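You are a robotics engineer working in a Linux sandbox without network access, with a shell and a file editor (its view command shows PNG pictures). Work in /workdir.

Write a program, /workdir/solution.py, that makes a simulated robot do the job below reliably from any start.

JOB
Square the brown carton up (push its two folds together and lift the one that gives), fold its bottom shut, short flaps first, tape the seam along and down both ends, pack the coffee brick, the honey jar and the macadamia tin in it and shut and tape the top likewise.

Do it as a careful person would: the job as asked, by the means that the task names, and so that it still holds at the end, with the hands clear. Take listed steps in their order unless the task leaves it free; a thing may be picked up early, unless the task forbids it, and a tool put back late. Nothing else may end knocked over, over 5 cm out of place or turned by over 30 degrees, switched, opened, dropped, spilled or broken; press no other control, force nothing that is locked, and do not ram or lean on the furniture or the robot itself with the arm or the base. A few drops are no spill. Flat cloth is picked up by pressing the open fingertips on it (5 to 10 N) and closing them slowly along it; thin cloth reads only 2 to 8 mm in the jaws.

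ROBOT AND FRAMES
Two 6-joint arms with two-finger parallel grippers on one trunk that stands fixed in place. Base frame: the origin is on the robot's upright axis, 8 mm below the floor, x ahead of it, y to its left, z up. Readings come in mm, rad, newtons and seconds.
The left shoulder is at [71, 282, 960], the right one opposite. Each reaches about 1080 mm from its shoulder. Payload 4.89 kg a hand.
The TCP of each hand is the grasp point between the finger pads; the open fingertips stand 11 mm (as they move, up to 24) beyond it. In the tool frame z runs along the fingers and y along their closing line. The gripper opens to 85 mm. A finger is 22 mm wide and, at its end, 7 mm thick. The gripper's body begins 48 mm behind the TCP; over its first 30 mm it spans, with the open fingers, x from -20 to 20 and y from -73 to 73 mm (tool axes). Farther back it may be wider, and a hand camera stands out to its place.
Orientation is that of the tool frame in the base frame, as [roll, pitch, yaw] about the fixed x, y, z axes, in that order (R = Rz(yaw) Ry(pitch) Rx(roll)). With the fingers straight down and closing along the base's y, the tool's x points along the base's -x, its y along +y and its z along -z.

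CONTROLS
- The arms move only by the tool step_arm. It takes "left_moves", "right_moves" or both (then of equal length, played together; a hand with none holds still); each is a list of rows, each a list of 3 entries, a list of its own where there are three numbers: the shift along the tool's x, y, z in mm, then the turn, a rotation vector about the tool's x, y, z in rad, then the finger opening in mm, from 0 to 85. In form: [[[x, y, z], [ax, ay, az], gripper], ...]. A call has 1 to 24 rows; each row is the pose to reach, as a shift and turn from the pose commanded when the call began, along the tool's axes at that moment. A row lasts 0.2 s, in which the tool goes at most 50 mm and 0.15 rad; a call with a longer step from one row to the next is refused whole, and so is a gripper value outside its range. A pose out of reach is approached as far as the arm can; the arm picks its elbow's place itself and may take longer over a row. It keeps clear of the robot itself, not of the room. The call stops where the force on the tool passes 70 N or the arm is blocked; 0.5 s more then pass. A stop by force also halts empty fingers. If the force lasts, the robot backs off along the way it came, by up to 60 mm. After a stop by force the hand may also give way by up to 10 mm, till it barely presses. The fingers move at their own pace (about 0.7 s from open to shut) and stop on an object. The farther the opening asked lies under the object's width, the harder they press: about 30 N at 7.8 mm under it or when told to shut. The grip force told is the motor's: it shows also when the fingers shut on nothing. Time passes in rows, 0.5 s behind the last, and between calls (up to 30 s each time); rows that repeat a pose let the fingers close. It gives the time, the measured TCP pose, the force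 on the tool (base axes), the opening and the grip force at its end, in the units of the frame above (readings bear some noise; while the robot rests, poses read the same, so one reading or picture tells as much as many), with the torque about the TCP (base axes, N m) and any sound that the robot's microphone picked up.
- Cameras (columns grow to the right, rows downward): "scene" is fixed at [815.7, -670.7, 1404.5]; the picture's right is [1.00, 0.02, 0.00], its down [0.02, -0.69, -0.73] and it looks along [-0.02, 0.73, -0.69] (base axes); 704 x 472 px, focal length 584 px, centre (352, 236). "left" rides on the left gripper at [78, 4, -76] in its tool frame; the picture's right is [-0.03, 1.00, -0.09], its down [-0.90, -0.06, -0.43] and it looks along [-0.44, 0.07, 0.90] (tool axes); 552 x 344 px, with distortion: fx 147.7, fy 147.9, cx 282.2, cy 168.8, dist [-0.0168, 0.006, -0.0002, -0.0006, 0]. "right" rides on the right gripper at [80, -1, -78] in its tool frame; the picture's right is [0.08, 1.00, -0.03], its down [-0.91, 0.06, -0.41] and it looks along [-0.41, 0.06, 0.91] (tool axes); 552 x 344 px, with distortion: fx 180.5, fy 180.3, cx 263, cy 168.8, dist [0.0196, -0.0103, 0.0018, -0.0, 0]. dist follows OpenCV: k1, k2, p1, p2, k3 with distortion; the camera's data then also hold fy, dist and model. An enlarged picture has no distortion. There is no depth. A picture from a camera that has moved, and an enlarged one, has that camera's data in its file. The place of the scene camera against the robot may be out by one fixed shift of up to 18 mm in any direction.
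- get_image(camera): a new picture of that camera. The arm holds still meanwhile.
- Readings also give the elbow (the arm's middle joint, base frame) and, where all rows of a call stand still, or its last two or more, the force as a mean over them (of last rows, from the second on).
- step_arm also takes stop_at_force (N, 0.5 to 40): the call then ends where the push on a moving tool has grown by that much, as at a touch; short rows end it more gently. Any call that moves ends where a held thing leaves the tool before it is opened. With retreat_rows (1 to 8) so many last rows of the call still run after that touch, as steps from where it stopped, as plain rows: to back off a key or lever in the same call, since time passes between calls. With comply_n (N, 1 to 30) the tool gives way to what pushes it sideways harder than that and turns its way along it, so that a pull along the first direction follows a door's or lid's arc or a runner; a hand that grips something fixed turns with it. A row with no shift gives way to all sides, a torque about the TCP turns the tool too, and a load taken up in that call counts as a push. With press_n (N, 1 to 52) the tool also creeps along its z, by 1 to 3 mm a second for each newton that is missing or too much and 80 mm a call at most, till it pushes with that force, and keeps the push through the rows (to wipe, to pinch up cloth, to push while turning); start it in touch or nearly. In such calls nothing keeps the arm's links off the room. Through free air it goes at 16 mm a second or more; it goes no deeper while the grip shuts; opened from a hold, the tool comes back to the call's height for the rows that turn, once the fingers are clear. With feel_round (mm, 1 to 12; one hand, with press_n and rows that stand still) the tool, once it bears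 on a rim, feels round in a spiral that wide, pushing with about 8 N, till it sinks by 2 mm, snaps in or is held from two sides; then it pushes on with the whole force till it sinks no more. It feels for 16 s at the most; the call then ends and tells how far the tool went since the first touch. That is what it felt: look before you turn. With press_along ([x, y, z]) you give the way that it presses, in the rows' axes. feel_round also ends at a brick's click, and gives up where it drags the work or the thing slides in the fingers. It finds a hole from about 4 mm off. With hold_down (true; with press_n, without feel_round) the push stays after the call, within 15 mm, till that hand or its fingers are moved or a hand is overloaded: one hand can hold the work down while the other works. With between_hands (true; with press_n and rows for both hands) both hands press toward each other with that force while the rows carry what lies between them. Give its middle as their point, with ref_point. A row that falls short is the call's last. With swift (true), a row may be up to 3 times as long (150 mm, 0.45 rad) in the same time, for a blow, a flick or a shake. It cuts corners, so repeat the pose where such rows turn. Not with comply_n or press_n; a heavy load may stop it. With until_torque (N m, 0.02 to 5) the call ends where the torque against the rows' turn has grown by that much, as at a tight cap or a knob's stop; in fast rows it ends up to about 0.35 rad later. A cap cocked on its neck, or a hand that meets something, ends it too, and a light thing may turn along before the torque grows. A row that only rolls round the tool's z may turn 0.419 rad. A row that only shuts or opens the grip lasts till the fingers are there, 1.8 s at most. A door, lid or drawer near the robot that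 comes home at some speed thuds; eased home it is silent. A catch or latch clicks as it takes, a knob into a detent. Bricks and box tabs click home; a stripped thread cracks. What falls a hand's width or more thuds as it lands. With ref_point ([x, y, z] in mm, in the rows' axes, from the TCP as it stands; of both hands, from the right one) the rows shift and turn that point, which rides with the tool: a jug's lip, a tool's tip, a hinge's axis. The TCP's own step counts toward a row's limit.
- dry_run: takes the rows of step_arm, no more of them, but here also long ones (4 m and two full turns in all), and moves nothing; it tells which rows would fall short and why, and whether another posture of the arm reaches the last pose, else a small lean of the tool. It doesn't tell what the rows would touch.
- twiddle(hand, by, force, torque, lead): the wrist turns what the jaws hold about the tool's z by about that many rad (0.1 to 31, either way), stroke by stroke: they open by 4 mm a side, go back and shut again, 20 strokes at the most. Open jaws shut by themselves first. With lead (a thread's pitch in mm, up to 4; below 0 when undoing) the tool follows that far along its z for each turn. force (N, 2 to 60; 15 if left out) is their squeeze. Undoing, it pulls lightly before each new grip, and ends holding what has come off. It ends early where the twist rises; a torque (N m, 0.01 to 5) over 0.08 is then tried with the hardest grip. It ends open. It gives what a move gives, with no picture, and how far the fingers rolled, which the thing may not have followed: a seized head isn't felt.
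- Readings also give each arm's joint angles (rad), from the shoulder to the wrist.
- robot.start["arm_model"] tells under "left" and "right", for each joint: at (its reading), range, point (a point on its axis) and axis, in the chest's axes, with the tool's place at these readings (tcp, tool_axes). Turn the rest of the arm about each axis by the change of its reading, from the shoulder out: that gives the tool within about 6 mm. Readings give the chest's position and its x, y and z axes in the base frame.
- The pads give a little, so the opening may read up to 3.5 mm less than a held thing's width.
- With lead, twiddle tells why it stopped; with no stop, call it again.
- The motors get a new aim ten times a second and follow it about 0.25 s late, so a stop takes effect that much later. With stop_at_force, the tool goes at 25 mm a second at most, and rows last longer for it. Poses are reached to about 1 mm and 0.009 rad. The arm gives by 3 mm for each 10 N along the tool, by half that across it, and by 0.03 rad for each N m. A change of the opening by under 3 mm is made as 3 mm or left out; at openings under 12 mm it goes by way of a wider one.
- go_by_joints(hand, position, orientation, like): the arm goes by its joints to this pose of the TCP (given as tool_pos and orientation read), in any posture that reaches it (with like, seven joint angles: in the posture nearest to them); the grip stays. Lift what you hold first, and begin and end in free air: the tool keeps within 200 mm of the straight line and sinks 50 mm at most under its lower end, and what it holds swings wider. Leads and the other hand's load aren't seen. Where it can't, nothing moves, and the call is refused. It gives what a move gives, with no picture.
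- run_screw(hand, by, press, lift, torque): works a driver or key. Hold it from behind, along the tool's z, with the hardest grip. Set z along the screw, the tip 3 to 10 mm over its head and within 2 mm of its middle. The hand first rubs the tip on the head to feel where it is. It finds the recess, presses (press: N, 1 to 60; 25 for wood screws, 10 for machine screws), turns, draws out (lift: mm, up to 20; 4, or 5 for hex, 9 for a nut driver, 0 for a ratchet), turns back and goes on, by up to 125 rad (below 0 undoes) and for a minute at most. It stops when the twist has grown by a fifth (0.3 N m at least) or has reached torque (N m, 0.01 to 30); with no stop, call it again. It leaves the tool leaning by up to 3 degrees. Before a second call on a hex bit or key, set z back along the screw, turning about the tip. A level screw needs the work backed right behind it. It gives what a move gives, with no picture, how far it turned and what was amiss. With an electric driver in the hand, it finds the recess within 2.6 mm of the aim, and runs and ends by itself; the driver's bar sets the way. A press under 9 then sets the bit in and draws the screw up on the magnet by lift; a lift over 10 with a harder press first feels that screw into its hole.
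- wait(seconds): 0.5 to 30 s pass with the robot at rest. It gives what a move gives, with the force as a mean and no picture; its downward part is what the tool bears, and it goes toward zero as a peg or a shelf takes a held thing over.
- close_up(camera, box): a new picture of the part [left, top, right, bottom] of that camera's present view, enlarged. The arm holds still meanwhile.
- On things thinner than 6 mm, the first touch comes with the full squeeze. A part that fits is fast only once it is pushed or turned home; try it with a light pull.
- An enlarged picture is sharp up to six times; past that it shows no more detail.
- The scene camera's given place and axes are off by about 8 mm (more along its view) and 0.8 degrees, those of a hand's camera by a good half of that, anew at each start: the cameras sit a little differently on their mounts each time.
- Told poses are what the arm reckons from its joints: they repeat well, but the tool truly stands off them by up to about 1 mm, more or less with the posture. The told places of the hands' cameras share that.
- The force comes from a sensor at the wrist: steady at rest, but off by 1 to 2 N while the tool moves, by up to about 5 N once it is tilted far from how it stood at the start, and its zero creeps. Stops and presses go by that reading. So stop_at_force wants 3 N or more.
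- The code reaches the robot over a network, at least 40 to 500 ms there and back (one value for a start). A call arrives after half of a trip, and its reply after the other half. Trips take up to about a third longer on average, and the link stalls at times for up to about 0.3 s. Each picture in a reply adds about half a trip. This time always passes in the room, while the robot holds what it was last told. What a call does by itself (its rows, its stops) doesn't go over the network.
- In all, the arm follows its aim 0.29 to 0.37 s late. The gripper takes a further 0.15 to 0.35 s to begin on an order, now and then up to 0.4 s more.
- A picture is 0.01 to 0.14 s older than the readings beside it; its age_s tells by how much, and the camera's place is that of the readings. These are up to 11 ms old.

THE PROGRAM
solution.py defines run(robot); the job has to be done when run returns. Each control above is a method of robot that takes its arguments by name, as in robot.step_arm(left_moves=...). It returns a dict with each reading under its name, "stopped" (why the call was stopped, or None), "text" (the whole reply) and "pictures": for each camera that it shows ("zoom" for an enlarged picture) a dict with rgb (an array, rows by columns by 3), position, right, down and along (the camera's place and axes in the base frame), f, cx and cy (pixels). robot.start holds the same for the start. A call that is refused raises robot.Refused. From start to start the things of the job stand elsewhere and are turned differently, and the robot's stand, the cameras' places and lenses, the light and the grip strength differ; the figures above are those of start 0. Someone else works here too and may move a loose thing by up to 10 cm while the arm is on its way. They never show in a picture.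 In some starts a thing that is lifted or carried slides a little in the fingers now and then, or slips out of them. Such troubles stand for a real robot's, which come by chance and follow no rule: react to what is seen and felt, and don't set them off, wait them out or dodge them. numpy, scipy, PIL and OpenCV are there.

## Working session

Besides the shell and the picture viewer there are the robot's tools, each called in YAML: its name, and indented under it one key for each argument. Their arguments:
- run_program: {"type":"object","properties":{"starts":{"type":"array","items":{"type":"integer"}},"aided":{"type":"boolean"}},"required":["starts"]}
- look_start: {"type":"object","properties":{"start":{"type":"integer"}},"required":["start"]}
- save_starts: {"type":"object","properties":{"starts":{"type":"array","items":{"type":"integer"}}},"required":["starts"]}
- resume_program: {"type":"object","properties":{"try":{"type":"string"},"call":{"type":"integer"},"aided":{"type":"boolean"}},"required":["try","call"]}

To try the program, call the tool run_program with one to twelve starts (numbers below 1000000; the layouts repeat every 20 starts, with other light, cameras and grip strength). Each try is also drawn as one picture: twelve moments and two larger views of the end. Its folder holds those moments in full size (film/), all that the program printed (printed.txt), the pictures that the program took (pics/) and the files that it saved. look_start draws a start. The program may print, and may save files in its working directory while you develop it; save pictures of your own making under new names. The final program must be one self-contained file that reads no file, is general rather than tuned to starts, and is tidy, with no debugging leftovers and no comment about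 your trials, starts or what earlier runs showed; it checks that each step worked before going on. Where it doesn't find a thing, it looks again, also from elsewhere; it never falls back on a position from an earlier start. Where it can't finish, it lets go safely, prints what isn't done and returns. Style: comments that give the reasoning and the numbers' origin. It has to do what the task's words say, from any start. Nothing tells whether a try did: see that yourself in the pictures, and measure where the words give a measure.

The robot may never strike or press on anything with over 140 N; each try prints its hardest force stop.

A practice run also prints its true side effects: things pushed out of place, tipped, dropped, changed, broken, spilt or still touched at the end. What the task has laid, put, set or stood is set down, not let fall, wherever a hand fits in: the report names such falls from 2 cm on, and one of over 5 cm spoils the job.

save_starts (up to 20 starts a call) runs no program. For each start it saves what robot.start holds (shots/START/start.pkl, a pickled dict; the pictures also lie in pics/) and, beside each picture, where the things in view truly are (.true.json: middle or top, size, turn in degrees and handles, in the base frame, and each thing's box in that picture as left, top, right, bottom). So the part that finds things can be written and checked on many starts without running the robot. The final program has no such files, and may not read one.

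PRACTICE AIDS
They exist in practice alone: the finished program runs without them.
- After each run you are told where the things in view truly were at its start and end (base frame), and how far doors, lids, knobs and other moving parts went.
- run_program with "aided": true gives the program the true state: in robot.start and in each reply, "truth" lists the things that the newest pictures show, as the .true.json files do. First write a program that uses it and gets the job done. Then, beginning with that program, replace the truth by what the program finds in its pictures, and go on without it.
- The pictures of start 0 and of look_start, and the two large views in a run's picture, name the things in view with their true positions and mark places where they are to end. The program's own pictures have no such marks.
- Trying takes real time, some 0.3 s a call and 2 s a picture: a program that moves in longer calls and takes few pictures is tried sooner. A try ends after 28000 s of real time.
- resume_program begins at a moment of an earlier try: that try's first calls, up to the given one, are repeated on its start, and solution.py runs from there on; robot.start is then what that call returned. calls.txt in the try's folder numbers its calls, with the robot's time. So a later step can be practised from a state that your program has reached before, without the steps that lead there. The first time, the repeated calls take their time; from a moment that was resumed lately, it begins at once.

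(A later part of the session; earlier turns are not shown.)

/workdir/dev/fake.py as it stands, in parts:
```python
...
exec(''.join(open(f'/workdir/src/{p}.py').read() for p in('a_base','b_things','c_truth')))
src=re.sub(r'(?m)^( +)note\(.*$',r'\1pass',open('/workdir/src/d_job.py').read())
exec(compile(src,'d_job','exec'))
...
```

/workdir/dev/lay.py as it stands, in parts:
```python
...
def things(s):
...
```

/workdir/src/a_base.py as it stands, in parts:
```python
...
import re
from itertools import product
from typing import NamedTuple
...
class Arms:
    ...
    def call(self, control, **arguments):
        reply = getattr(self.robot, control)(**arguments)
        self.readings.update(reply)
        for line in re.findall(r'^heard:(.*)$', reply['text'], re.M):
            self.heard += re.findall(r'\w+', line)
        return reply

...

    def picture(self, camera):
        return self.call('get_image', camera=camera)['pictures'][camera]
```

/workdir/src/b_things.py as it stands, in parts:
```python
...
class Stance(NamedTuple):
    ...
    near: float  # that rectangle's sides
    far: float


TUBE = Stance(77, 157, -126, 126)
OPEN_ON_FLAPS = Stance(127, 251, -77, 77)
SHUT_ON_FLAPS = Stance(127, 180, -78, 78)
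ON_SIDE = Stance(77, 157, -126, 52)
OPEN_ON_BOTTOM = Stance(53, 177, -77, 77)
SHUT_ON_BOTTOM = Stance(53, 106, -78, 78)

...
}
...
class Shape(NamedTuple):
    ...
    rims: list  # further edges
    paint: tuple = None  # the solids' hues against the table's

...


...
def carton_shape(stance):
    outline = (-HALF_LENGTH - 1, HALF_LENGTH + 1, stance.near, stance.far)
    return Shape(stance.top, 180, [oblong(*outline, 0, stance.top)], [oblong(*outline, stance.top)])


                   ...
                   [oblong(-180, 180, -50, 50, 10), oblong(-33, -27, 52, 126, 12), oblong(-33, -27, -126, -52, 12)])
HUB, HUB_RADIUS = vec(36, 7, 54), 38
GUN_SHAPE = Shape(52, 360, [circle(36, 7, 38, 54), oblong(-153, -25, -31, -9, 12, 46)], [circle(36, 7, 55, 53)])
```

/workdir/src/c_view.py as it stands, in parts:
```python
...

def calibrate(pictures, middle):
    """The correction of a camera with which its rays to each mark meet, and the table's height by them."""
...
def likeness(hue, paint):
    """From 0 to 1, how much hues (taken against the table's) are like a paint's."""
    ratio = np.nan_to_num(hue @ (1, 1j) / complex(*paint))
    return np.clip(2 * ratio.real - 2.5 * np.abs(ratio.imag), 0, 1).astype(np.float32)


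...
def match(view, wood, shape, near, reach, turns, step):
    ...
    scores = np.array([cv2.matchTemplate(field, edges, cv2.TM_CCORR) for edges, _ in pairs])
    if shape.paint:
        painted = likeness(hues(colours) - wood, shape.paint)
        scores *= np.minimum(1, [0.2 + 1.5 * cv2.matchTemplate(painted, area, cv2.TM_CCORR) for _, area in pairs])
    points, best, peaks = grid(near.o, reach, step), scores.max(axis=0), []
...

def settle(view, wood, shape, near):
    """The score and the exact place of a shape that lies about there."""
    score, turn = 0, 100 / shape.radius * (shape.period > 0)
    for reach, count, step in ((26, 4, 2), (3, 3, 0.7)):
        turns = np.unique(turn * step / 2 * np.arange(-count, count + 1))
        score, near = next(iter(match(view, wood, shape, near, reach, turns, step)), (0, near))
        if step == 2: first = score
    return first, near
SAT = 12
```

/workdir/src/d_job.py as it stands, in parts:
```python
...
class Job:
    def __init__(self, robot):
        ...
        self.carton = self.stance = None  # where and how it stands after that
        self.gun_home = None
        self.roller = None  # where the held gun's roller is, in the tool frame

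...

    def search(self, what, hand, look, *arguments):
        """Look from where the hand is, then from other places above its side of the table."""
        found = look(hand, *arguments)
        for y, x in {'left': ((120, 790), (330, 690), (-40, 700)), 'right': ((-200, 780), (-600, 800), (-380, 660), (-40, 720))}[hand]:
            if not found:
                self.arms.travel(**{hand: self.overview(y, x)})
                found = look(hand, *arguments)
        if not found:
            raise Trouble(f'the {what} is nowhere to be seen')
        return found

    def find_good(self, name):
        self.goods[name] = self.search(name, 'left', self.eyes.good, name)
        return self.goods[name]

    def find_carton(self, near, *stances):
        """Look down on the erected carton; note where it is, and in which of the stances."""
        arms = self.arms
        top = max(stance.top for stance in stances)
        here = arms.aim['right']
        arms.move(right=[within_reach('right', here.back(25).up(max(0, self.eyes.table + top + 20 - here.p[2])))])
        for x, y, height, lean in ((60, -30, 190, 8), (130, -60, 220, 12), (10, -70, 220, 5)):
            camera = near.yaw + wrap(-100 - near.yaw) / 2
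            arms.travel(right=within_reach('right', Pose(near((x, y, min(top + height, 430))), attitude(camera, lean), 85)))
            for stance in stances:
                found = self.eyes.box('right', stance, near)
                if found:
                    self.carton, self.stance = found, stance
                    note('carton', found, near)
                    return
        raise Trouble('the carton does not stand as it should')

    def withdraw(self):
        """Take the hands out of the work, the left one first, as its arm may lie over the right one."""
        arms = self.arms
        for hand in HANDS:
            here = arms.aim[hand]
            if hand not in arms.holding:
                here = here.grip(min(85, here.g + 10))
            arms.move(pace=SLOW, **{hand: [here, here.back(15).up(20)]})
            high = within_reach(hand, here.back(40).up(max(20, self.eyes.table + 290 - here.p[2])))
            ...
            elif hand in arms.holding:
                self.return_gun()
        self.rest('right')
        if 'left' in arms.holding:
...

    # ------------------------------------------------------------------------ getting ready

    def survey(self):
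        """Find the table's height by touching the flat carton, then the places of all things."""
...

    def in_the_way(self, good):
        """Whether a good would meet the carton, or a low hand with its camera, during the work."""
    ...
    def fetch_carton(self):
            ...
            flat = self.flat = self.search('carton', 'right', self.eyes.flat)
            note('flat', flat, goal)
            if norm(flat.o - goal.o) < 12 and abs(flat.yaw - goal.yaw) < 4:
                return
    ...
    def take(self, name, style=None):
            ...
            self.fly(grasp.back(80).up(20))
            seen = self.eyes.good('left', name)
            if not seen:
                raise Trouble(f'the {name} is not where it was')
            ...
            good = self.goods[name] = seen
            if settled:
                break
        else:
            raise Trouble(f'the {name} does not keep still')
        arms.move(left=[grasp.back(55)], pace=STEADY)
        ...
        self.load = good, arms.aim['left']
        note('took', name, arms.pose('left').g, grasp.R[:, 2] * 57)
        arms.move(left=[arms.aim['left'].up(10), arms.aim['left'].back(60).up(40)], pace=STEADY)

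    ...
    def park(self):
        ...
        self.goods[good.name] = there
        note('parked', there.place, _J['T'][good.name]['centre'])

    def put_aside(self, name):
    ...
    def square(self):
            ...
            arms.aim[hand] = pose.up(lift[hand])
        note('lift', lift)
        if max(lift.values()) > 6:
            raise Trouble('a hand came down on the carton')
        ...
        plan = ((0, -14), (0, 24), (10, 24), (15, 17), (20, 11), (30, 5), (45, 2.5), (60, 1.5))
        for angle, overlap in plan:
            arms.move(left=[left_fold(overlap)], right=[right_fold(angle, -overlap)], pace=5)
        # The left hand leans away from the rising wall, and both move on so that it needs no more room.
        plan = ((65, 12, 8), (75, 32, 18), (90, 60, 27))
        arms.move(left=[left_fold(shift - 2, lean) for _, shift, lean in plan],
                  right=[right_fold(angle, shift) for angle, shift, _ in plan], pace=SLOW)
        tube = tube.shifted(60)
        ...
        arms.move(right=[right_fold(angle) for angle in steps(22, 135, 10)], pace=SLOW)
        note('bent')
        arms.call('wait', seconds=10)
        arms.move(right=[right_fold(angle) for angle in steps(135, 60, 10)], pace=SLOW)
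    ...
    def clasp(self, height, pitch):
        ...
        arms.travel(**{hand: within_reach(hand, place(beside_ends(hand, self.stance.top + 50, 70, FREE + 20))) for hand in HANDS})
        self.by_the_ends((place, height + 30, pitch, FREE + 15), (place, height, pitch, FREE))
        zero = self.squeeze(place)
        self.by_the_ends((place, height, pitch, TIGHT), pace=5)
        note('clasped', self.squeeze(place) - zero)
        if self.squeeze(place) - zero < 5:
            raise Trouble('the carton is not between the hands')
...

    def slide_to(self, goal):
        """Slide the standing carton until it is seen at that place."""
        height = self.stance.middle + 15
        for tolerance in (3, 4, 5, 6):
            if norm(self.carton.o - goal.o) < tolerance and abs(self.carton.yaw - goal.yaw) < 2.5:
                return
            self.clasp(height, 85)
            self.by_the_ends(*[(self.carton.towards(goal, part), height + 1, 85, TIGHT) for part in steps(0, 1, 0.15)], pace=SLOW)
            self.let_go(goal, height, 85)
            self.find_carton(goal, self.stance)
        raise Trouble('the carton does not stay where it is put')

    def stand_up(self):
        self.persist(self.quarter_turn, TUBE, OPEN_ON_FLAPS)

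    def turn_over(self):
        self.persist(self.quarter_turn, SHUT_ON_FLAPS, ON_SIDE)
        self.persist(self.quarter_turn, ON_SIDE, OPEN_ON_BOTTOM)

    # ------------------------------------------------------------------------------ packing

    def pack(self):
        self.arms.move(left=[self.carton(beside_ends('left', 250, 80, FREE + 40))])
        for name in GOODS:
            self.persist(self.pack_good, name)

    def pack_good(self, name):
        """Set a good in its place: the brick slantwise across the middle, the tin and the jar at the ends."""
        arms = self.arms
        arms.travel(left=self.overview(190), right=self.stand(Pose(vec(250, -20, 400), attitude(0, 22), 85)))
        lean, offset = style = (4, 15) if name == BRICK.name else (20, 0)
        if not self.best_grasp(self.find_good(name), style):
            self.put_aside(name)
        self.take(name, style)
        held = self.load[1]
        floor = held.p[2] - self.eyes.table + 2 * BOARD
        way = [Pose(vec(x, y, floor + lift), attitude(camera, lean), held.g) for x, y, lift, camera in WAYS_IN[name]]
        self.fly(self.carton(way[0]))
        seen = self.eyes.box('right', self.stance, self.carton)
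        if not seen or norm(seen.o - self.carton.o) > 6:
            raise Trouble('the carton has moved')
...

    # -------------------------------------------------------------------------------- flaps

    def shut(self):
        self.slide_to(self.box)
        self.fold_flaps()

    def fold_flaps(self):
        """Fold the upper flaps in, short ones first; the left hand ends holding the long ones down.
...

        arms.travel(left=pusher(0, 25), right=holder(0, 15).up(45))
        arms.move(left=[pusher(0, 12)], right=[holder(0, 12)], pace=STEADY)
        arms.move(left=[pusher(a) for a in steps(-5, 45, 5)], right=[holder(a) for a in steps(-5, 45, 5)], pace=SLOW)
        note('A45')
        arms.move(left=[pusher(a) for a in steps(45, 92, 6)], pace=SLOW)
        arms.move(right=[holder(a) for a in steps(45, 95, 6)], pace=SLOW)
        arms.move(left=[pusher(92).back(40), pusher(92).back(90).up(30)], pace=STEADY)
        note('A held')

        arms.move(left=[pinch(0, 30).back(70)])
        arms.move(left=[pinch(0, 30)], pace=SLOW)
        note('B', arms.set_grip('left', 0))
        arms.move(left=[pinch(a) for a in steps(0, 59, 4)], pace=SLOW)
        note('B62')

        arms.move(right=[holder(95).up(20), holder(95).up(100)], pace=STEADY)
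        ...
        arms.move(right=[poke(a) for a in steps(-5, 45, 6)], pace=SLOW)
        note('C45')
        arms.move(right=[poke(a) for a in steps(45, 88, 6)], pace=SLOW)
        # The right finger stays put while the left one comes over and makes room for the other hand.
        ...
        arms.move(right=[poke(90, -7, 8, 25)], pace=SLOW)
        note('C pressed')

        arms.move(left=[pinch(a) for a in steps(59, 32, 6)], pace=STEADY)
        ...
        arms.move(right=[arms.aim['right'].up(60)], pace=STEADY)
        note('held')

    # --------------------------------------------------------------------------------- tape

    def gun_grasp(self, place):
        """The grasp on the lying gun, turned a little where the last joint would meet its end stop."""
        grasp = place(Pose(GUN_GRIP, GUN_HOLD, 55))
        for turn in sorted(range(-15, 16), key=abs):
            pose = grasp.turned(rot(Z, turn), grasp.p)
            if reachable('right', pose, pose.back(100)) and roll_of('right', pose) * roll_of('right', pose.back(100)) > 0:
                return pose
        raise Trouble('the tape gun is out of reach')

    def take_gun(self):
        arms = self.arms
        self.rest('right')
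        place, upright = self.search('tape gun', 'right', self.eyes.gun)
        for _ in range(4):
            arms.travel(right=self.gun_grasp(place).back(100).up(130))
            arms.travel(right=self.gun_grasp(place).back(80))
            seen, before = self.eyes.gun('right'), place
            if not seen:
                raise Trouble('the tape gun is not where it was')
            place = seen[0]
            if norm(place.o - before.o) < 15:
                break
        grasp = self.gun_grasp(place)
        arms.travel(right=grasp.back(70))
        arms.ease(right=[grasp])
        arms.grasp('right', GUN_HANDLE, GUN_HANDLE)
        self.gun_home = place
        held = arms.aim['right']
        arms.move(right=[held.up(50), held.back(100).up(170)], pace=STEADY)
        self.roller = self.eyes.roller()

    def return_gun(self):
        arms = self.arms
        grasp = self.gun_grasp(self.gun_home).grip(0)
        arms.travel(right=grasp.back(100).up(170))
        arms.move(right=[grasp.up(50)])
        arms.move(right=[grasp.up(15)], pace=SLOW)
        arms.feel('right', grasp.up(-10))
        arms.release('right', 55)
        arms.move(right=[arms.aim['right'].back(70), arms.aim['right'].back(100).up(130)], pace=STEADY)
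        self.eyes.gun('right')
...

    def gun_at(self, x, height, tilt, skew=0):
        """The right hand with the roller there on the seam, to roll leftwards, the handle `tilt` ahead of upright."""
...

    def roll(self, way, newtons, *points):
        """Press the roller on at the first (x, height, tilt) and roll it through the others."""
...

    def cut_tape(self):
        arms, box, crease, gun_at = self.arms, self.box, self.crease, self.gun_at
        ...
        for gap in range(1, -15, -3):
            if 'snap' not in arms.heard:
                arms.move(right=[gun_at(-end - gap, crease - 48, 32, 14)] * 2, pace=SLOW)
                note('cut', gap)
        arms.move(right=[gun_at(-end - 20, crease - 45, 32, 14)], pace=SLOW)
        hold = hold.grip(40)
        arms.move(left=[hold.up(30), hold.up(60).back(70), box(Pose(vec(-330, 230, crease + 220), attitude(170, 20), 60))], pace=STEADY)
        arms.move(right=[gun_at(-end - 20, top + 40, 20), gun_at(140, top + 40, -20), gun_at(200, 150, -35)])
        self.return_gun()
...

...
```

View /workdir/view/a.png

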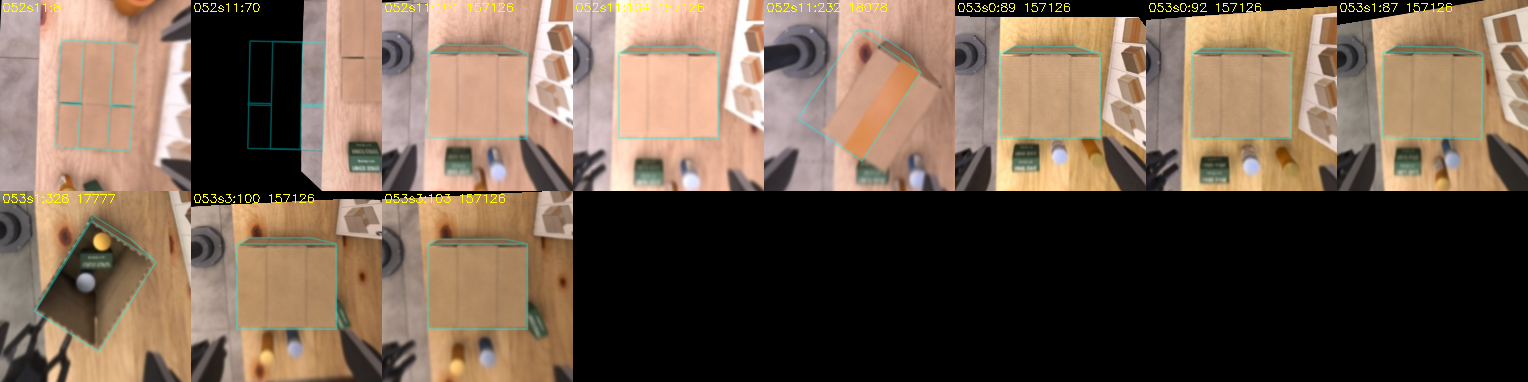

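```bash
cd /workdir && cat >> src/c_view.py <<'E'


def gun_in_hand(view, wood, hand):
    """How far the held gun has shifted and pitched against its proper hold, by the rim of its red hub."""
    R = hand.R @ GUN_HOLD.T
    points = grid(HUB - GUN_GRIP, 75, 0.7) @ R.T + hand.p
    colours = view.colours(points)
    red = (likeness(hues(colours) - wood, RED) > 0.3).astype(np.uint8)
    blobs = cv2.findContours(cv2.morphologyEx(red, cv2.MORPH_OPEN, np.ones((5, 5))), cv2.RETR_EXTERNAL, cv2.CHAIN_APPROX_NONE)[0]
    blobs = [blob[:, 0] for blob in blobs if cv2.pointPolygonTest(blob, (len(red) / 2,) * 2, False) > 0]
    if not blobs:
        return None
    inner = cv2.erode(np.isfinite(colours[..., 0]).astype(np.uint8), np.ones((5, 5)))
    rays = (vec(*[points[row, column] for column, row in blobs[0] if inner[row, column]]) - view.p) @ R

    def misses(slip):
        eye, along = ((view.p - hand.p) @ R - slip[:3]) @ rot(Y, slip[3]) + GUN_GRIP - HUB, rays @ rot(Y, slip[3])
        return np.append(np.linalg.norm(eye - along * eye[2] / along[:, 2:], axis=1) - HUB_RADIUS, slip * (0.1, 0.1, 0.3, 0.3))

    fit = least_squares(misses, np.zeros(4), loss='soft_l1')
    return fit.x if np.median(np.abs(fit.fun)) < 1 else None
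E
cat > dev/rt.py <<'E'
from vt import *
np.set_printoptions(precision=1,suppress=True)
for d in pics('05[23]*',by='roller'):
    s=int(d['id'][4:].split(':')[0]); v=View(pin(d['pic']),C[s,'right']); H=Pose(*d['pose']['right']); r=gun_in_hand(v,WOOD[s,'right'],H)
    t=[t for t in d['truth'] if 'gun' in t['name']]; R=H.R@GUN_HOLD.T; o=''
    if t:
        c=(vec(*t[0]['centre'])-H.p)@R+GUN_GRIP; h=(vec(*t[0]['handles'][0])-H.p)@R+GUN_GRIP; o=(c-(0,0,29),h-(-93.5,-17.5,29))
    print(d['id'],r,None if r is None else (r[:3]+rot(Y,r[3])@(GUN_ROLLER-GUN_GRIP)-(GUN_ROLLER-GUN_GRIP)),*o)
E
python3 dev/rt.py
```

```text
052s11:159 None None [ 0.4 -1.7 -0.6] [ 0.7 -1.5 -0.8]
052s11:163 [ 5.1  1.4 -6.1 -0.2] [ 5.1  1.4 -5.3] [ 0.8 -2.9 -0.6] [ 0.7 -2.1 -0.9]
052s11:176 [ 5.2  1.6 -6.8 -0.7] [ 5.2  1.6 -4.3] [ 0.8 -3.1 -0.3] [ 0.4 -3.6 -1.1]
052s11:186 [ 4.9  1.5 -5.9 -0.7] [ 4.9  1.5 -3.6] [ 1.5 -3.  -0.6] [ 1.  -3.2 -1.2]
052s11:199 None None [ 0.9 -2.7 -0.3] [ 0.7 -2.7 -0.5]
053s0:144 [ 4.2  1.2 -5.2 -0.2] [ 4.2  1.2 -4.5] [-0.1 -3.3 -0.3] [-0.1 -2.8 -0.5]
053s0:148 None None [-1.2 -2.3 -0.1] [-1.1 -2.3  0.1]
053s0:162 [-52.5  -3.4   1.5 -51.2] [-125.6   -3.4  153.9] [-0.4 -2.2 -1.4] [ 0.1 -2.1 -1.5]
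053s0:172 None None [-0.4 -1.8 -0.9] [ 0.1 -1.5 -1.2]
053s0:184 None None [ 0.8 -1.9 -1.4] [ 0.9 -2.3 -1.9]
053s1:146 [ 5.   1.1 -5.2  0.6] [ 5.   1.1 -7.2] [-0.1 -2.4 -1.6] [-0.1 -3.  -1.8]
053s1:150 [ 7.1  1.6 -6.5  2. ] [  7.    1.6 -13.3] [-0.5 -3.4 -1.6] [-0.  -2.9 -1.9]
053s1:161 [ 7.4  1.9 -7.4  0.9] [  7.3   1.9 -10.3] [-0.  -3.1 -1.6] [-0.4 -2.8 -1.4]
053s1:171 [ 7.7  2.5 -7.9  0.6] [  7.7   2.5 -10.1] [-0.8 -2.5 -2. ] [-0.3 -1.6 -1.6]
053s1:183 [11.8  2.  -6.4  0. ] [11.8  2.  -6.4] [ 5.  -2.4 -0.8] [ 5.6 -2.3 -1.9]
053s1:360 [ 5.3  1.2 -4.5  0.5] [ 5.3  1.2 -6.4] [ 0.4 -2.9 -0.5] [-0.4 -2.5 -0.7]
053s1:364 [ 8.6  2.  -7.7  1. ] [  8.5   2.  -11.2] [-0.3 -2.9 -1. ] [-0.1 -2.4 -0.4]
053s1:375 [ 8.1  2.5 -7.   0.9] [  8.    2.5 -10.1] [-0.3 -2.3 -0.8] [ 0.3 -2.6 -1.6]
053s1:386 [ 7.7  2.3 -6.   1. ] [ 7.7  2.3 -9.5] [-0.6 -2.4 -0.7] [-0.1 -2.7 -0.5]
053s1:399 [ 6.   2.1 -4.8  1. ] [ 5.9  2.1 -8.1] [ 0.5 -2.4 -1. ] [ 0.4 -2.7 -0.3]
053s3:158 [ 5.1  0.8 -6.4  0.7] [ 5.   0.8 -8.7] [-0.1 -2.1 -2. ] [ 0.3 -2.2 -1.3]
```

```bash
cd /workdir && python3 - <<'E'
s=open('src/c_view.py').read()
a=s.index("def gun_in_hand")
s=s[:a]+'''def gun_slip(view, hand):
    """The held gun's shift and pitch out of its proper hold, in its own axes, by the dark gap round its hub."""
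    R = hand.R @ GUN_HOLD.T
    points = grid(HUB - GUN_GRIP, 75, 0.5) @ R.T + hand.p
    red = np.nan_to_num(view.colours(points)[..., 0])
    gaps = np.minimum(cv2.morphologyEx(red, cv2.MORPH_BLACKHAT, np.ones((11, 11))), 0.15)
    ring = cv2.circle(np.zeros((201, 201), np.float32), (100, 100), round(2 * HUB_RADIUS), 1, 7)
    middle = vec(*cv2.minMaxLoc(cv2.matchTemplate(gaps, ring, cv2.TM_CCORR))[3]) + 100
    spokes = np.rint([circle(*middle, 2 * HUB_RADIUS + out, 0) for out in range(-10, 11)]).astype(int)
    darkest = cv2.Laplacian(red, -1, ksize=9)[spokes[..., 1], spokes[..., 0]].argmax(axis=0)
    columns, rows, _ = spokes[darkest, range(len(darkest))].T
    rays = (points[rows, columns] - view.p) @ R

    def misses(slip):
        pitch = rot(Y, slip[3])
        eye, along = ((view.p - hand.p) @ R - slip[:3]) @ pitch + GUN_GRIP - HUB, rays @ pitch
        radii = np.linalg.norm(eye - along * eye[2] / along[:, 2:], axis=1)
        return np.append(3 * (radii - HUB_RADIUS), slip / (5, 3, 3, 1.5))  # each against its usual size

    fit = least_squares(misses, np.zeros(4), loss='soft_l1')
    return fit.x if np.mean(np.abs(fit.fun) < 2) > 0.6 else None
'''
open('src/c_view.py','w').write(s)
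E
sed -i "s/gun_in_hand(v,WOOD\[s,'right'\],H)/gun_slip(v,H)/; s/o=(c-(0,0,29),h-(-93.5,-17.5,29))/o=(c-(0,0,29),)/" dev/rt.py; python3 dev/rt.py
```

```text
052s11:159 [ 3.4  1.2 -3.7 -0.4] [ 3.4  1.2 -2.5] [ 0.4 -1.7 -0.6]
052s11:163 [ 3.4  1.  -4.  -0.3] [ 3.4  1.  -3. ] [ 0.8 -2.9 -0.6]
052s11:176 [ 3.7  1.2 -4.6 -0.5] [ 3.6  1.2 -2.8] [ 0.8 -3.1 -0.3]
052s11:186 [ 3.2  1.1 -3.5 -0.3] [ 3.2  1.1 -2.4] [ 1.5 -3.  -0.6]
052s11:199 [ 3.6  0.5 -3.6 -0.5] [ 3.6  0.5 -2. ] [ 0.9 -2.7 -0.3]
053s0:144 [ 2.1  0.6 -2.5 -0.1] [ 2.1  0.6 -2.1] [-0.1 -3.3 -0.3]
053s0:148 [ 2.5  0.4 -2.2 -0. ] [ 2.5  0.4 -2.1] [-1.2 -2.3 -0.1]
053s0:162 [ 2.8  1.2 -3.3 -0.2] [ 2.8  1.2 -2.6] [-0.4 -2.2 -1.4]
053s0:172 [ 2.9  1.3 -3.7 -0.3] [ 2.9  1.3 -2.6] [-0.4 -1.8 -0.9]
053s0:184 [ 3.1  0.5 -3.3 -0.4] [ 3.1  0.5 -2. ] [ 0.8 -1.9 -1.4]
053s1:146 [ 3.3  0.4 -4.  -0.1] [ 3.3  0.4 -3.8] [-0.1 -2.4 -1.6]
053s1:150 [ 4.   0.5 -5.3 -0.3] [ 4.   0.5 -4.4] [-0.5 -3.4 -1.6]
053s1:161 [ 3.9  0.5 -4.7 -0.2] [ 3.9  0.5 -4.1] [-0.  -3.1 -1.6]
053s1:171 [ 3.8  1.1 -4.7 -0.2] [ 3.8  1.1 -4. ] [-0.8 -2.5 -2. ]
053s1:183 [ 8.7  0.2 -3.9 -0.6] [ 8.7  0.2 -1.8] [ 5.  -2.4 -0.8]
053s1:360 [ 3.5  0.3 -3.3 -0.1] [ 3.5  0.3 -3. ] [ 0.4 -2.9 -0.5]
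053s1:364 [ 3.8  0.6 -3.6 -0. ] [ 3.8  0.6 -3.5] [-0.3 -2.9 -1. ]
053s1:375 [ 4.2  0.8 -4.  -0.2] [ 4.2  0.8 -3.2] [-0.3 -2.3 -0.8]
053s1:386 [ 4.2  0.9 -3.4 -0.1] [ 4.2  0.9 -2.9] [-0.6 -2.4 -0.7]
053s1:399 [ 3.6  0.3 -2.9  0.1] [ 3.6  0.3 -3.2] [ 0.5 -2.4 -1. ]
053s3:158 [ 3.2  0.3 -4.2  0.7] [ 3.2  0.3 -6.5] [-0.1 -2.1 -2. ]
```

```bash
cd /workdir && cp -r src old/src_053 && python3 - <<'E'
s=open('src/b_things.py').read()
s=s.replace("HUB, HUB_RADIUS = vec(36, 7, 54), 38\n","HUB, HUB_RADIUS = vec(36, 7.5, 54), 36.8\n")
a=s.index("GUN_SHAPE =")
s=s[:a]+'''HANDLE, ROLL = oblong(-153, -25, -31, -9, 12, 46), circle(36, 7.5, 55, 53)
PLATE = vec((-60, -35, 58), (145, -56, 58), (147, -44, 58), (40, 30, 58), (-60, 20, 58))
MIRROR = vec(1, -1, 1)
GUN_SHAPE = Shape(52, 360, [circle(*HUB[:2], HUB_RADIUS, HUB[2]), HANDLE], [ROLL], RED)
UPTURNED_GUN_SHAPE = Shape(52, 360, [HANDLE * MIRROR], [ROLL * MIRROR, PLATE * MIRROR], RED)
'''
s=s.replace("""    paint: tuple = None  # the solids' hues against the table's""","""    paint: tuple = None  # the solids' hues against the table's, where they differ""")
s=s.replace("""    return Shape(stance.top, 180, [oblong(*outline, 0, stance.top)], [oblong(*outline, stance.top)])
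""","""    rims = [oblong(*outline, stance.top)] + [oblong(*outline[:2], y, y, stance.top) for y in stance.lines]
    return Shape(stance.top, 180, [oblong(*outline, 0, stance.top)], rims)
""")
s=s.replace("    far: float\n","    far: float\n    lines: tuple = ()  # the creases or the tape's edges along it\n")
s=s.replace("-126, 126)\nOPEN","-126, 126, (-50, 50))\nOPEN").replace("180, -78, 78)","180, -78, 78, (-24, 24))").replace("106, -78, 78)","106, -78, 78, (-24, 24))").replace("-126, 52)","-126, 52, (-50,))")
open('src/b_things.py','w').write(s)

s=open('src/c_view.py').read()
s=s.replace('''    ratio = np.nan_to_num(hue @ (1, 1j) / complex(*paint))
    return np.clip(2 * ratio.real - 2.5 * np.abs(ratio.imag), 0, 1).astype(np.float32)
''','''    ratio = hue @ (1, 1j) / complex(*paint or (0.14, 0))
    like = 2 * ratio.real - 2.5 * np.abs(ratio.imag) if paint else 2 - np.abs(ratio)
    return np.nan_to_num(np.clip(like, 0, 1)).astype(np.float32)
''').replace('''    if shape.paint:
        painted = likeness(hues(colours) - wood, shape.paint)
        scores *=''','''    painted = likeness(hues(colours) - wood, shape.paint)
    scores *=''')
a=s.index("def settle"); b=s.index("def gun_slip")
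s=s[:a]+'''def settle(view, wood, shape, near):
    """The score and the exact place of a shape that lies about there."""
    turns = np.unique(np.arange(-4, 5) * (shape.period > 0)) * 120 / shape.radius
    for score, place in match(view, wood, shape, near, 26, turns, 2)[:1]:
        for _, place in match(view, wood, shape, place, 3, turns / 4, 0.7)[:1]:
            return score, place
    return 0, near
SAT = 12


'''+s[b:]
open('src/c_view.py','w').write(s)

s=open('src/a_base.py').read()
s=s.replace('''        reply = getattr(self.robot, control)(**arguments)
''','''        try:
            reply = getattr(self.robot, control)(**arguments)
        except self.robot.Refused as refusal:
            raise Trouble(str(refusal)) from refusal
''')
a=s.index("\n    def picture(self, camera):"); s=s[:a]
open('src/a_base.py','w').write(s)
E
cat > src/c_vision.py <<'E'


class Eyes:
    """Finds the things with the hands' cameras, from wherever the hands are."""

    def __init__(self, arms):
        self.arms = arms
        self.table = 740  # a usual table's height, until this one is measured
        self.wide = {hand: (View(arms.readings['pictures'][hand]), arms.pose(hand)) for hand in HANDS}
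        self.correction, self.level, self.wood = {}, {}, {}

    def close_up(self, hand, points):
        """An enlarged picture that takes in the points."""
        (view, then), now = self.wide[hand], self.arms.pose(hand)
        pixels = view.pixels(then.p + (points.reshape(-1, 3) - now.p) @ now.R @ then.R.T)
        size = vec(*view.picture['rgb'].shape[1::-1])
        low = np.clip(pixels.min(axis=0) - 8, 0, size - 80)
        box = [*low, *np.clip(pixels.max(axis=0) + 8, low + 80, size)]
        return self.arms.call('close_up', camera=hand, box=[int(side) for side in box])['pictures']['zoom']

    def view(self, hand, points):
        return View(self.close_up(hand, points), self.correction[hand])

    def calibrate(self, hand, pictures, middle):
        self.correction[hand], self.level[hand] = calibrate(pictures, middle)
        self.wood[hand] = np.nanmedian([hues(View(picture).colours(grid(middle, 160, 8))) for picture in pictures], axis=(0, 1, 2))
        self.table = np.mean(list(self.level.values()))

    def set_table(self, height):
        """Take the table's height as felt; a camera that saw it elsewhere sits off along the fingers."""
        self.table = height
        for hand, (view, pose) in self.wide.items():
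            self.correction[hand][:3] += np.clip(self.level[hand] - height, -4, 4) * pose.R[:, 2] @ view.R

    def find(self, hand, shapes, least, near=None, reach=None, yaw=0, span=None):
        """Which of the shapes is in view, and where: the best fits in a wide picture each get a close one."""
        pose = self.arms.pose(hand)
        if not near:
            sight = pose.R @ vec(-0.2, 0, 1)  # through the middle of the view before the fingers
            camera = pose.p + pose.R @ vec(80, 0, -80)
            near, reach = Place(camera + sight * (self.table - camera[2]) / sight[2], yaw), 0.75 * (camera[2] - self.table)
        view, wood, peaks = self.view(hand, grid(near.o + shapes[0].height * Z, reach + shapes[0].radius, 20)), self.wood[hand], []
        for shape in shapes:
            step, half = 2.5 + shape.radius / 120, span or shape.period / 2
            peaks += match(view, wood, shape, near, reach, steps(-half, half, 130 * step / shape.radius), step)
        for _, place in sorted(peaks, key=lambda peak: -peak[0])[:3]:
            view = self.view(hand, place(circle(0, 0, shapes[0].radius + 20, 0, shapes[0].height)))
            fits = [settle(view, wood, shape, place) for shape in shapes]
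            DEV_FITS.append(fits)
            best = int(np.argmax([score * (0.8 if i else 1) for i, (score, _) in enumerate(fits)]))
            if fits[best][0] > least:
                return best, fits[best][1]
        return None

    def flat(self, hand):
        """The flat carton, with its x axis towards the robot's right."""
        found = self.find(hand, [FLAT_SHAPE], 0.25, yaw=-90, span=80)
        return found and found[1]

    def carton(self, hand, stances, near):
        found = self.find(hand, [carton_shape(stance) for stance in stances], 0.3, near, 130, span=45)
        return found and (stances[found[0]], found[1])

    def good(self, hand, name, near=None):
        forms = [GOODS[name]] + [GOODS[name].fallen()] * GOODS[name].round
        found = self.find(hand, [good_shape(form) for form in forms], 0.45, near, 125)
        return found and forms[found[0]]._replace(place=found[1])

    def gun(self, hand, near=None):
        """The gun's place, and whether it lies upside down."""
        found = self.find(hand, [GUN_SHAPE, UPTURNED_GUN_SHAPE], 0.4, near, 125)
        return found and (found[1], found[0] > 0)

    def gun_slip(self):
        pose = self.arms.pose('right')
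        return gun_slip(self.view('right', pose.p + (ROLL - GUN_GRIP) @ GUN_HOLD @ pose.R.T), pose)

    def taped(self, hand, stance, place):
        """Whether the seam is less blue than the card beside it, as the tape is, all along."""
        points = place(grid(stance.top * Z, 96, 6))
        blue = hues(self.view(hand, points).colours(points))[..., 1]
        across = np.abs(place.local(points)[:, 0, 1])
        contrast = np.median(blue[(across > 45) & (across < 70)], axis=0) - np.median(blue[across < 13], axis=0)
        note('taped', np.sort(contrast)[[0, 3, 16]] * 100)
        return np.mean(contrast > 0.06) > 0.9
E
python3 - <<'E'
s=open('/workdir/src/d_job.py').read()
def rep(a,b,n=1):
    global s
    assert s.count(a)>=1,a
    s=s.replace(a,b) if n==0 else s.replace(a,b,n)
def between(a,b,new):
    global s
    i=s.index(a); j=s.index(b,i) if b else len(s); s=s[:i]+new+s[j:]
rep("""        self.gun_home = None
""","""        self.load = None  # the good that the left hand took last, and that grasp
        self.pinned = False  # whether the left hand holds untaped flaps down
        self.gun_home = None
""")
between("    def search(","    # ------------------------------------------------------------------------ getting ready",'''    def search(self, what, hand, look, *arguments):
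        """Look from where the hand is, then from other places above its side of the table."""
        found = look(hand, *arguments)
        for y, x in {'left': ((120, 790), (330, 690), (-40, 700)), 'right': ((-260, 780), (-600, 800), (-380, 660), (-160, 720))}[hand]:
            if not found:
                self.arms.travel(**{hand: self.overview(y, x)})
                found = look(hand, *arguments)
        if not found:
            raise Trouble(f'the {what} is nowhere to be seen')
        return found

    def find_good(self, name):
        self.goods[name] = self.search(name, 'left', self.eyes.good, name)
        return self.goods[name]

    def find_carton(self, near, *stances):
        """Look down on the erected carton; note where it is, and in which of the stances."""
        arms = self.arms
        top = max(stance.top for stance in stances)
        here = arms.aim['right']
        if here.p[2] < self.eyes.table + top + 60:
            arms.move(right=[within_reach('right', here.back(25).up(max(0, self.eyes.table + top + 20 - here.p[2])))])
        for x, y, height, lean in ((60, -30, 190, 8), (130, -60, 220, 12), (10, -70, 220, 5)):
            camera = near.yaw + wrap(-100 - near.yaw) / 2
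            arms.travel(right=within_reach('right', Pose(near((x, y, min(top + height, 430))), attitude(camera, lean), 85)))
            found = self.eyes.carton('right', stances, near)
            if found:
                self.stance, self.carton = found
                if norm(self.carton.o - near.o) > 5: note('carton', self.carton, near)
                return
        raise Trouble('the carton does not stand as it should')

    def withdraw(self):
        """Take the hands out of the work, the left one first, as its arm may lie over the right one."""
        arms = self.arms
        for hand in HANDS[self.pinned:]:
            here = arms.aim[hand]
            if hand not in arms.holding:
                here = here.grip(min(85, here.g + 10))
            arms.move(pace=SLOW, **{hand: [here, here.back(15).up(20)]})
            level = self.eyes.table + (self.stance.top if self.stance else 150) + (220 if hand in arms.holding else 60)
            high = within_reach(hand, here.back(40).up(max(20, level - here.p[2])))
            arms.move(pace=STEADY, **{hand: [high]})
            if hand == 'left':
                arms.travel(left=self.overview(380, 800).up(50).grip(high.g))
            elif hand in arms.holding:
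                arms.travel(right=within_reach(hand, self.gun_at(200, self.stance.top + 50, -35)))
                self.return_gun()
        self.rest('right')
        if 'left' in arms.holding:
            self.park()
        self.rest(*HANDS[self.pinned:])

    def persist(self, step, *arguments):
        """Do a step; where it goes wrong, draw back and begin it anew with a fresh look."""
        for _ in range(3):
            try:
                return step(*arguments)
            except Trouble as trouble:
                print(f'{step.__name__}: {trouble}; trying again')
                note('trouble', [f'{f.name}:{f.lineno}' for f in traceback.extract_tb(trouble.__traceback__)][1:]); shot()
                try:
                    self.withdraw()
                except Slipped:
                    self.withdraw()
        return step(*arguments)

''')
between("    def survey(","    def in_the_way",'''    def calibrate(self):
        """Look at the table from five sides with each camera, to learn how it sits on its bracket."""
        middles = {hand: vec(840, -260 * SIDE[hand], self.eyes.table) for hand in HANDS}
        pictures = {hand: [] for hand in HANDS}
        for camera, lean, x, y in ((90, 0, -30, 0), (135, -15, -30, 50), (270, 0, -30, 0), (225, 10, -50, -50), (180, -15, -30, 0)):
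            self.arms.travel(**{hand: Pose(middles[hand] + (x, y * side, 285), attitude(-side * camera, lean), 85)
                                for hand, side in SIDE.items()})
            for hand in HANDS:
                pictures[hand].append(self.eyes.close_up(hand, grid(middles[hand], 160, 160)))
        for hand in HANDS:
            self.eyes.calibrate(hand, pictures[hand], middles[hand])

    def survey(self):
        """Find the table's exact height by touching the flat carton, then the places of all things."""
        arms, eyes = self.arms, self.eyes
        self.calibrate()
        arms.travel(left=self.overview(190), right=self.overview(-190))
        flat = self.search('carton', 'right', eyes.flat)
        top = tips_at(flat((50, -30, FLAT_HEIGHT)), attitude(180), 60)
        arms.travel(right=top.up(22))
        higher = arms.feel('right', top.up(-9)).p[2] - top.p[2]
        if higher > 8:
            raise Trouble('the hand did not come down on the carton')
        eyes.set_table(eyes.table + higher)
        arms.travel(right=self.overview(min(flat.o[1], -120)))
        self.flat = self.search('carton', 'right', eyes.flat)
        self.rest('right')
        self.gun_home, _ = self.search('tape gun', 'right', eyes.gun)
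        for name in GOODS:
            self.find_good(name)
        note('table', eyes.table - _J['T']['honey jar']['foot_top_z'][0], [z - eyes.table for z in eyes.level.values()], self.flat, self.gun_home, [g.place for g in self.goods.values()])

''')
rep("            note('flat', flat, goal)\n","")
rep("            seen = self.eyes.good('left', name)\n","            seen = self.eyes.good('left', name, good.place)\n")
rep("            if settled:\n                break\n","            if settled:\n                break\n            note('MOVED', name, shift, turn)\n")
rep("        note('took', name, arms.pose('left').g, grasp.R[:, 2] * 57)\n","")
rep("        note('parked', there.place, _J['T'][good.name]['centre'])\n","")
rep('''        arms = self.arms
        tube = self.flat.shifted(-FLAT_LENGTH / 2)''','''        arms = self.arms
        self.fetch_carton()
        tube = self.flat.shifted(-FLAT_LENGTH / 2)''')
rep("""        for angle, overlap in plan:
            arms.move(left=[left_fold(overlap)], right=[right_fold(angle, -overlap)], pace=5)
""","""        for angle, overlap in plan:
            arms.move(left=[left_fold(overlap)], right=[right_fold(angle, -overlap)], pace=5)
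            if angle == 0 < overlap: note('squeeze', self.squeeze(tube))
            if angle == 0 < overlap and self.squeeze(tube) < 20:
                raise Trouble('the folds are not between the hands')
""")
rep("        note('lift', lift)\n",""); rep("        note('bent')\n","")
rep("""        self.by_the_ends((place, height + 30, pitch, FREE + 15), (place, height, pitch, FREE))
""","""        arms.ease(**{hand: [place(beside_ends(hand, height + up, pitch, FREE + up / 2)) for up in (30, 0)] for hand in HANDS})
""")
rep("        note('clasped', self.squeeze(place) - zero)\n","")
between("    def slide_to(","    # -------------------------------------------------------------------------------- flaps",'''    def slide_to(self, goal):
        """Slide the standing carton until it is seen at that place."""
        height = self.stance.middle + 15
        for tolerance in (3.5, 4, 5, 6):
            self.find_carton(self.carton, self.stance)
            if norm(self.carton.o - goal.o) < tolerance and abs(self.carton.yaw - goal.yaw) < 2.5:
                return
            self.clasp(height, 85)
            self.by_the_ends(*[(self.carton.towards(goal, part), height + 1, 85, TIGHT) for part in steps(0, 1, 0.15)], pace=SLOW)
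            self.carton = goal
            self.let_go(goal, height, 85)
            note('slid')
        raise Trouble('the carton does not stay where it is put')

    def stand_up(self):
        self.persist(self.quarter_turn, TUBE, OPEN_ON_FLAPS)

    def turn_over(self):
        self.persist(self.quarter_turn, SHUT_ON_FLAPS, ON_SIDE)
        self.persist(self.quarter_turn, ON_SIDE, OPEN_ON_BOTTOM)

    # ------------------------------------------------------------------------------ packing

    def pack(self):
        self.arms.move(left=[self.carton(beside_ends('left', 250, 80, FREE + 40))])
        for name in GOODS:
            self.load = None
            self.persist(self.pack_good, name)
            del self.goods[name]
        self.rest('left')

    def lies_inside(self, name):
        self.fly(self.carton(Pose(vec(25, 0, 290), attitude(180, 12), 85)))
        good = self.eyes.good('left', name, self.carton._replace(o=self.carton.o + 2 * BOARD * Z))
        return good and (np.abs(self.carton.local(good.place.o)[:2]) < (HALF_LENGTH, HALF_WIDTH)).all()

    def pack_good(self, name):
        """Set a good in its place: the brick slantwise across the middle, the tin and the jar at the ends."""
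        arms = self.arms
        self.rest('left')
        self.find_carton(self.carton, self.stance)
        if norm(self.carton.o - self.stand.o) > 20:
            self.slide_to(self.stand)
        arms.travel(left=self.overview(190), right=self.stand(Pose(vec(270, -20, 400), attitude(0, 22), 85)))
        if self.load:  # it was in the hand before, and may have slipped into the carton
            if self.lies_inside(name):
                return
            self.fly(self.overview(190))
        lean, offset = style = (4, 15) if name == BRICK.name else (20, 0)
        if not self.best_grasp(self.find_good(name), style):
            self.put_aside(name)
        self.take(name, style)
        held = self.load[1]
        floor = held.p[2] - self.eyes.table + 2 * BOARD
        way = [self.carton(Pose(vec(x, y, floor + lift), attitude(camera, lean), held.g)) for x, y, lift, camera in WAYS_IN[name]]
        seen = self.eyes.carton('right', [self.stance], self.carton)
        if not seen or norm(seen[1].o - self.carton.o) > 10:
            raise Trouble('the carton has moved')
        self.fly(way[0])
        arms.ease(left=way[1:])
        down = arms.feel('left', way[-1].up(-32))
        arms.move(left=[down.up(1)], pace=SLOW)
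        arms.release('left', held.g + 21)
        arms.move(left=[pose.grip(held.g + 21) for pose in way[::-1]], pace=STEADY)
        if not self.lies_inside(name):
            raise Trouble(f'the {name} is not in the carton')
        note('packed', down.p[2] - way[-1].p[2] + 20, self.carton.local(vec(*_J['T'][name]['centre'])))

''')
rep('''    def shut(self):
        self.slide_to(self.box)
        self.fold_flaps()

''','')
rep("""        arms.travel(left=pusher(0, 25), right=holder(0, 15).up(45))
        arms.move(left=[pusher(0, 12)], right=[holder(0, 12)], pace=STEADY)
""","""        self.slide_to(box)
        arms.travel(left=pusher(0, 25), right=holder(0, 15).up(45))
        arms.ease(left=[pusher(0, 12)], right=[holder(0, 12)])
        zero = self.squeeze(box)
""")
rep("        note('A45')\n","""        if self.squeeze(box) - zero < 2.5:
            raise Trouble('the short flaps are not between the hands')
""")
rep("        note('A held')\n",""); rep("        note('B62')\n",""); rep("        note('C45')\n",""); rep("        note('C pressed')\n","")
rep("        note('B', arms.set_grip('left', 0))\n","""        if arms.set_grip('left', 0) < 1.5:
            raise Trouble('the far flap is not in the fingers')
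""")
rep("        note('held')\n","""        self.pinned, self.stance = True, SHUT_ON_FLAPS if self.stance == OPEN_ON_FLAPS else SHUT_ON_BOTTOM
        self.rips = Counter()
        note('held', arms.pose('left').p[2] - straddle(90).p[2])
""")
between("    def gun_grasp(","    def gun_at(",'''    def gun_grasp(self, place):
        """The grasp on the lying gun, turned a little where the last joint would meet its end stop."""
        grasp = place(Pose(GUN_GRIP, GUN_HOLD, 55))
        for turn in sorted(range(-15, 16), key=abs):
            pose = grasp.turned(rot(Z, turn), grasp.p)
            if reachable('right', pose, pose.back(100)) and roll_of('right', pose) * roll_of('right', pose.back(100)) > 0:
                return pose
        return None

    def find_gun(self):
        self.rest('right')
        return self.search('tape gun', 'right', self.eyes.gun)

    def right_gun(self, place, upturned):
        """Lay a gun that has fallen badly back in its place, on its plate.

        Lifted by its tail, it swivels in the pads and hangs; then it can be laid down to either side.
        """
        arms = self.arms
        tail = GUN_TAIL * (MIRROR if upturned else 1)
        goal = self.spot(880, -520, -35)
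        for lean, camera in product((0, 20, -20, 40, -40), (180, 0)):
            grasp = place(Pose(tail, attitude(camera, lean), 60))
            if reachable('right', grasp, grasp.back(90)) and self.room(grasp) > 5:
                break
        else:
            raise Trouble('the tape gun is out of reach')
        arms.travel(right=within_reach('right', grasp.back(90).up(150)))
        arms.move(right=[grasp.back(70)])
        arms.ease(right=[grasp])
        arms.grasp('right', GUN_HANDLE, GUN_HANDLE)
        hang = 310  # the roller is 285 mm from the pads
        arms.move(right=[within_reach('right', place(Pose(tail + (x, 0, z), attitude(camera), 0))) for x, z in ((10, 100), (90, hang - 29))], pace=STEADY)
        note('hangs'); shot()
        camera = (camera + 180 * upturned) % 360
        lean = 65 if camera else -65

        def laying(x, height, part):
            return within_reach('right', goal(Pose(GUN_TAIL + (x, 0, height - GUN_TAIL[2]), attitude(camera, part * lean), 0)))

        arms.travel(right=laying(90, hang, 0))
        arms.move(right=[laying(150, hang, 1)], pace=STEADY); shot()
        arms.move(right=[laying(150, 245, 1), laying(70, 190, 0.6), laying(25, 110, 0.2), laying(5, 50, 0)], pace=SLOW); shot()
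        arms.feel('right', laying(0, 18, 0))
        arms.release('right', 60)
        arms.move(right=[arms.aim['right'].up(100)])

    def take_gun(self):
        arms = self.arms
        place, upturned = self.find_gun()
        grasp = self.gun_grasp(place)
        if upturned or not grasp or abs(wrap(place.yaw)) > 75 or self.room(grasp) < 20:
            self.right_gun(place, upturned)
            place, upturned = self.find_gun()
        for _ in range(4):
            grasp = self.gun_grasp(place)
            if upturned or not grasp:
                raise Trouble('the tape gun lies badly')
            arms.travel(right=within_reach('right', grasp.back(100).up(130)))
            arms.travel(right=grasp.back(80))
            seen = self.eyes.gun('right', place)
            if not seen:
                raise Trouble('the tape gun is not where it was')
            before, (place, upturned) = place, seen
            if norm(place.o - before.o) < 12 and abs(wrap(place.yaw - before.yaw)) < 3:
                break
            note('MOVED gun', before, place)
        grasp = grasp.moved(place(GUN_GRIP) - grasp.p)
        arms.move(right=[grasp.back(60)], pace=STEADY)
        arms.ease(right=[grasp])
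        arms.grasp('right', GUN_HANDLE, GUN_HANDLE)
        held = arms.aim['right']
        arms.move(right=[held.up(50), held.back(100).up(170)], pace=STEADY)
        self.find_roller()

    def find_roller(self):
        """See how the gun sits in the fingers now."""
        slip = self.eyes.gun_slip()
        if slip is None or np.abs(slip).max() > 2.5: note('slip', slip)
        if slip is None or norm(slip[:3]) > 20 or abs(slip[3]) > 8:
            raise Trouble('the tape gun has shifted in the fingers')
        self.roller = (slip[:3] + rot(Y, slip[3]) @ (GUN_ROLLER - GUN_GRIP)) @ GUN_HOLD

    def return_gun(self):
        arms = self.arms
        grasp = self.gun_grasp(self.gun_home).grip(0)
        arms.travel(right=grasp.back(100).up(170))
        arms.move(right=[grasp.up(50)])
        arms.move(right=[grasp.up(25)], pace=SLOW)
        arms.feel('right', grasp.up(-15))
        arms.release('right', 55)
        arms.move(right=[arms.aim['right'].back(70), arms.aim['right'].back(100).up(130)], pace=STEADY)
        self.rest('right')

''')
between("    def roll(","    def cut_tape(",'''    def roll(self, part, rips, way, newtons, *points):
        """Press the roller on at the first (x, height, tilt) and roll it through the others.

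        Tape that sticks is heard to rip off the roll; where too little is, the part is rolled again.
        """
        arms = self.arms
        way = self.box.R @ way
        for harder in (0, 1.5):
            arms.move(right=[self.gun_at(*points[0]).moved(-14 * way)], pace=STEADY)
            self.find_roller()
            poses = [self.gun_at(*point) for point in points]
            arms.move(right=[poses[0].moved(-8 * way)] * 3, pace=SLOW)
            zero, depth = {'right': arms.force('right')}, -2
            log = []
            for pose in poses:
                arms.heard.clear()
                arms.move(right=[pose.moved(depth * way)] * 3, pace=6)
                arms.press(['right'], way, newtons + harder, zero, 25, stiffness=2)
                depth = (arms.aim['right'].p - pose.p) @ way
                self.rips[part] += arms.heard.count('rip')
                log.append(f"{depth:.0f}/{self.rips[part]}")
            print('   roll', *log)
            if self.rips[part] >= rips:
                return
            arms.move(right=[poses[-1].moved(-14 * way)], pace=SLOW)
        raise Trouble(f'the tape does not stick to the {part}')

    def lay_tape(self):
        arms, box, crease, gun_at = self.arms, self.box, self.crease, self.gun_at
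        top, end = crease + BOARD / 2 + ROLLER_RADIUS, HALF_LENGTH + BOARD / 2 + ROLLER_RADIUS
        if not self.pinned:  # a first go was broken off, but its tape holds the flaps by now
            self.slide_to(box)
            hold = box(tips_at((-72, 0, crease + BOARD / 2), attitude(180, 45), 36, 1))
            self.fly(hold.up(30))
            arms.move(left=[hold.up(-13)], pace=SLOW)
            self.pinned = True
        self.take_gun()
        arms.travel(right=gun_at(200, 150, -35))
        arms.move(right=[gun_at(end + 25, crease - 50, -48)])
        self.roll('first end', 2, -X, 5.6, *[(end, crease - down, -48) for down in (50, 35, 20, 6)])
        arms.move(right=[gun_at(end + 8, crease, -45), gun_at(end, top + 10, -15)], pace=STEADY)
        self.roll('first half', 3, -Z, 8, *[(x, top, 0) for x in (103, 70, 35, 0)])
        hold = arms.aim['left'].grip(arms.aim['left'].g + 10)
        self.pinned = False
        arms.move(left=[hold.up(30), hold.up(60).back(60), box(Pose(vec(-330, 230, crease + 220), attitude(-135, 12), 60))])
        self.roll('second half', 3, -Z, 7, (0, top, 0), (-35, top, 5), (-70, top, 12), (-95, top, 20))
        arms.move(right=[gun_at(-104, top + 8, 25), gun_at(-end, top + 6, 50, 10), gun_at(-end - 14, crease, 68, 14)], pace=STEADY)
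        hold = box(tips_at((-25, -25, crease + BOARD / 2), attitude(-115, 12), 60, 1))
        arms.move(left=[hold.up(200).moved(box.R @ vec(-60, 60, 0)), hold.up(150), hold.up(40)])
        arms.move(left=[hold.up(-10)], pace=SLOW)
        self.roll('last end', 2, X, 6.5, *[(-end + 3, crease - down, 68, 14) for down in (6, 20, 34, 46)])
        arms.move(right=[gun_at(-end - 3, crease - 46, 68, 14)], pace=SLOW)
        arms.move(left=[hold.grip(70).up(130)], pace=STEADY)

''')
rep("                note('cut', gap)\n","")
between("        self.return_gun()\n        arms.picture('left')",None,'''        if 'snap' not in arms.heard:
            raise Trouble('the tape is not cut')
        self.rips['cut'] = 1
        self.return_gun()

    def tape(self):
        if not self.rips['cut']:
            self.lay_tape()
            self.cut_tape()
        place, upturned = self.find_gun()
        if upturned or norm(place.o - self.gun_home.o) > 35 or abs(wrap(place.yaw - self.gun_home.yaw)) > 25:
            self.take_gun()
            self.return_gun()
        self.rest('left')
        self.find_carton(self.box, self.stance)
        if not self.eyes.taped('right', self.stance, self.carton):
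            self.rips['cut'] = 0
            raise Trouble('the seam is not covered')

    STEPS = ('survey!', 'clear_table', 'square!', 'stand_up', 'fold_flaps!', 'tape!', 'turn_over', 'pack', 'fold_flaps2!', 'tape2!')
''')
open('/workdir/src/d_job.py','w').write(s)
E
sed -i 's/^from itertools import product/from collections import Counter\nfrom itertools import product/' src/a_base.py
```

```text
(no output)
```

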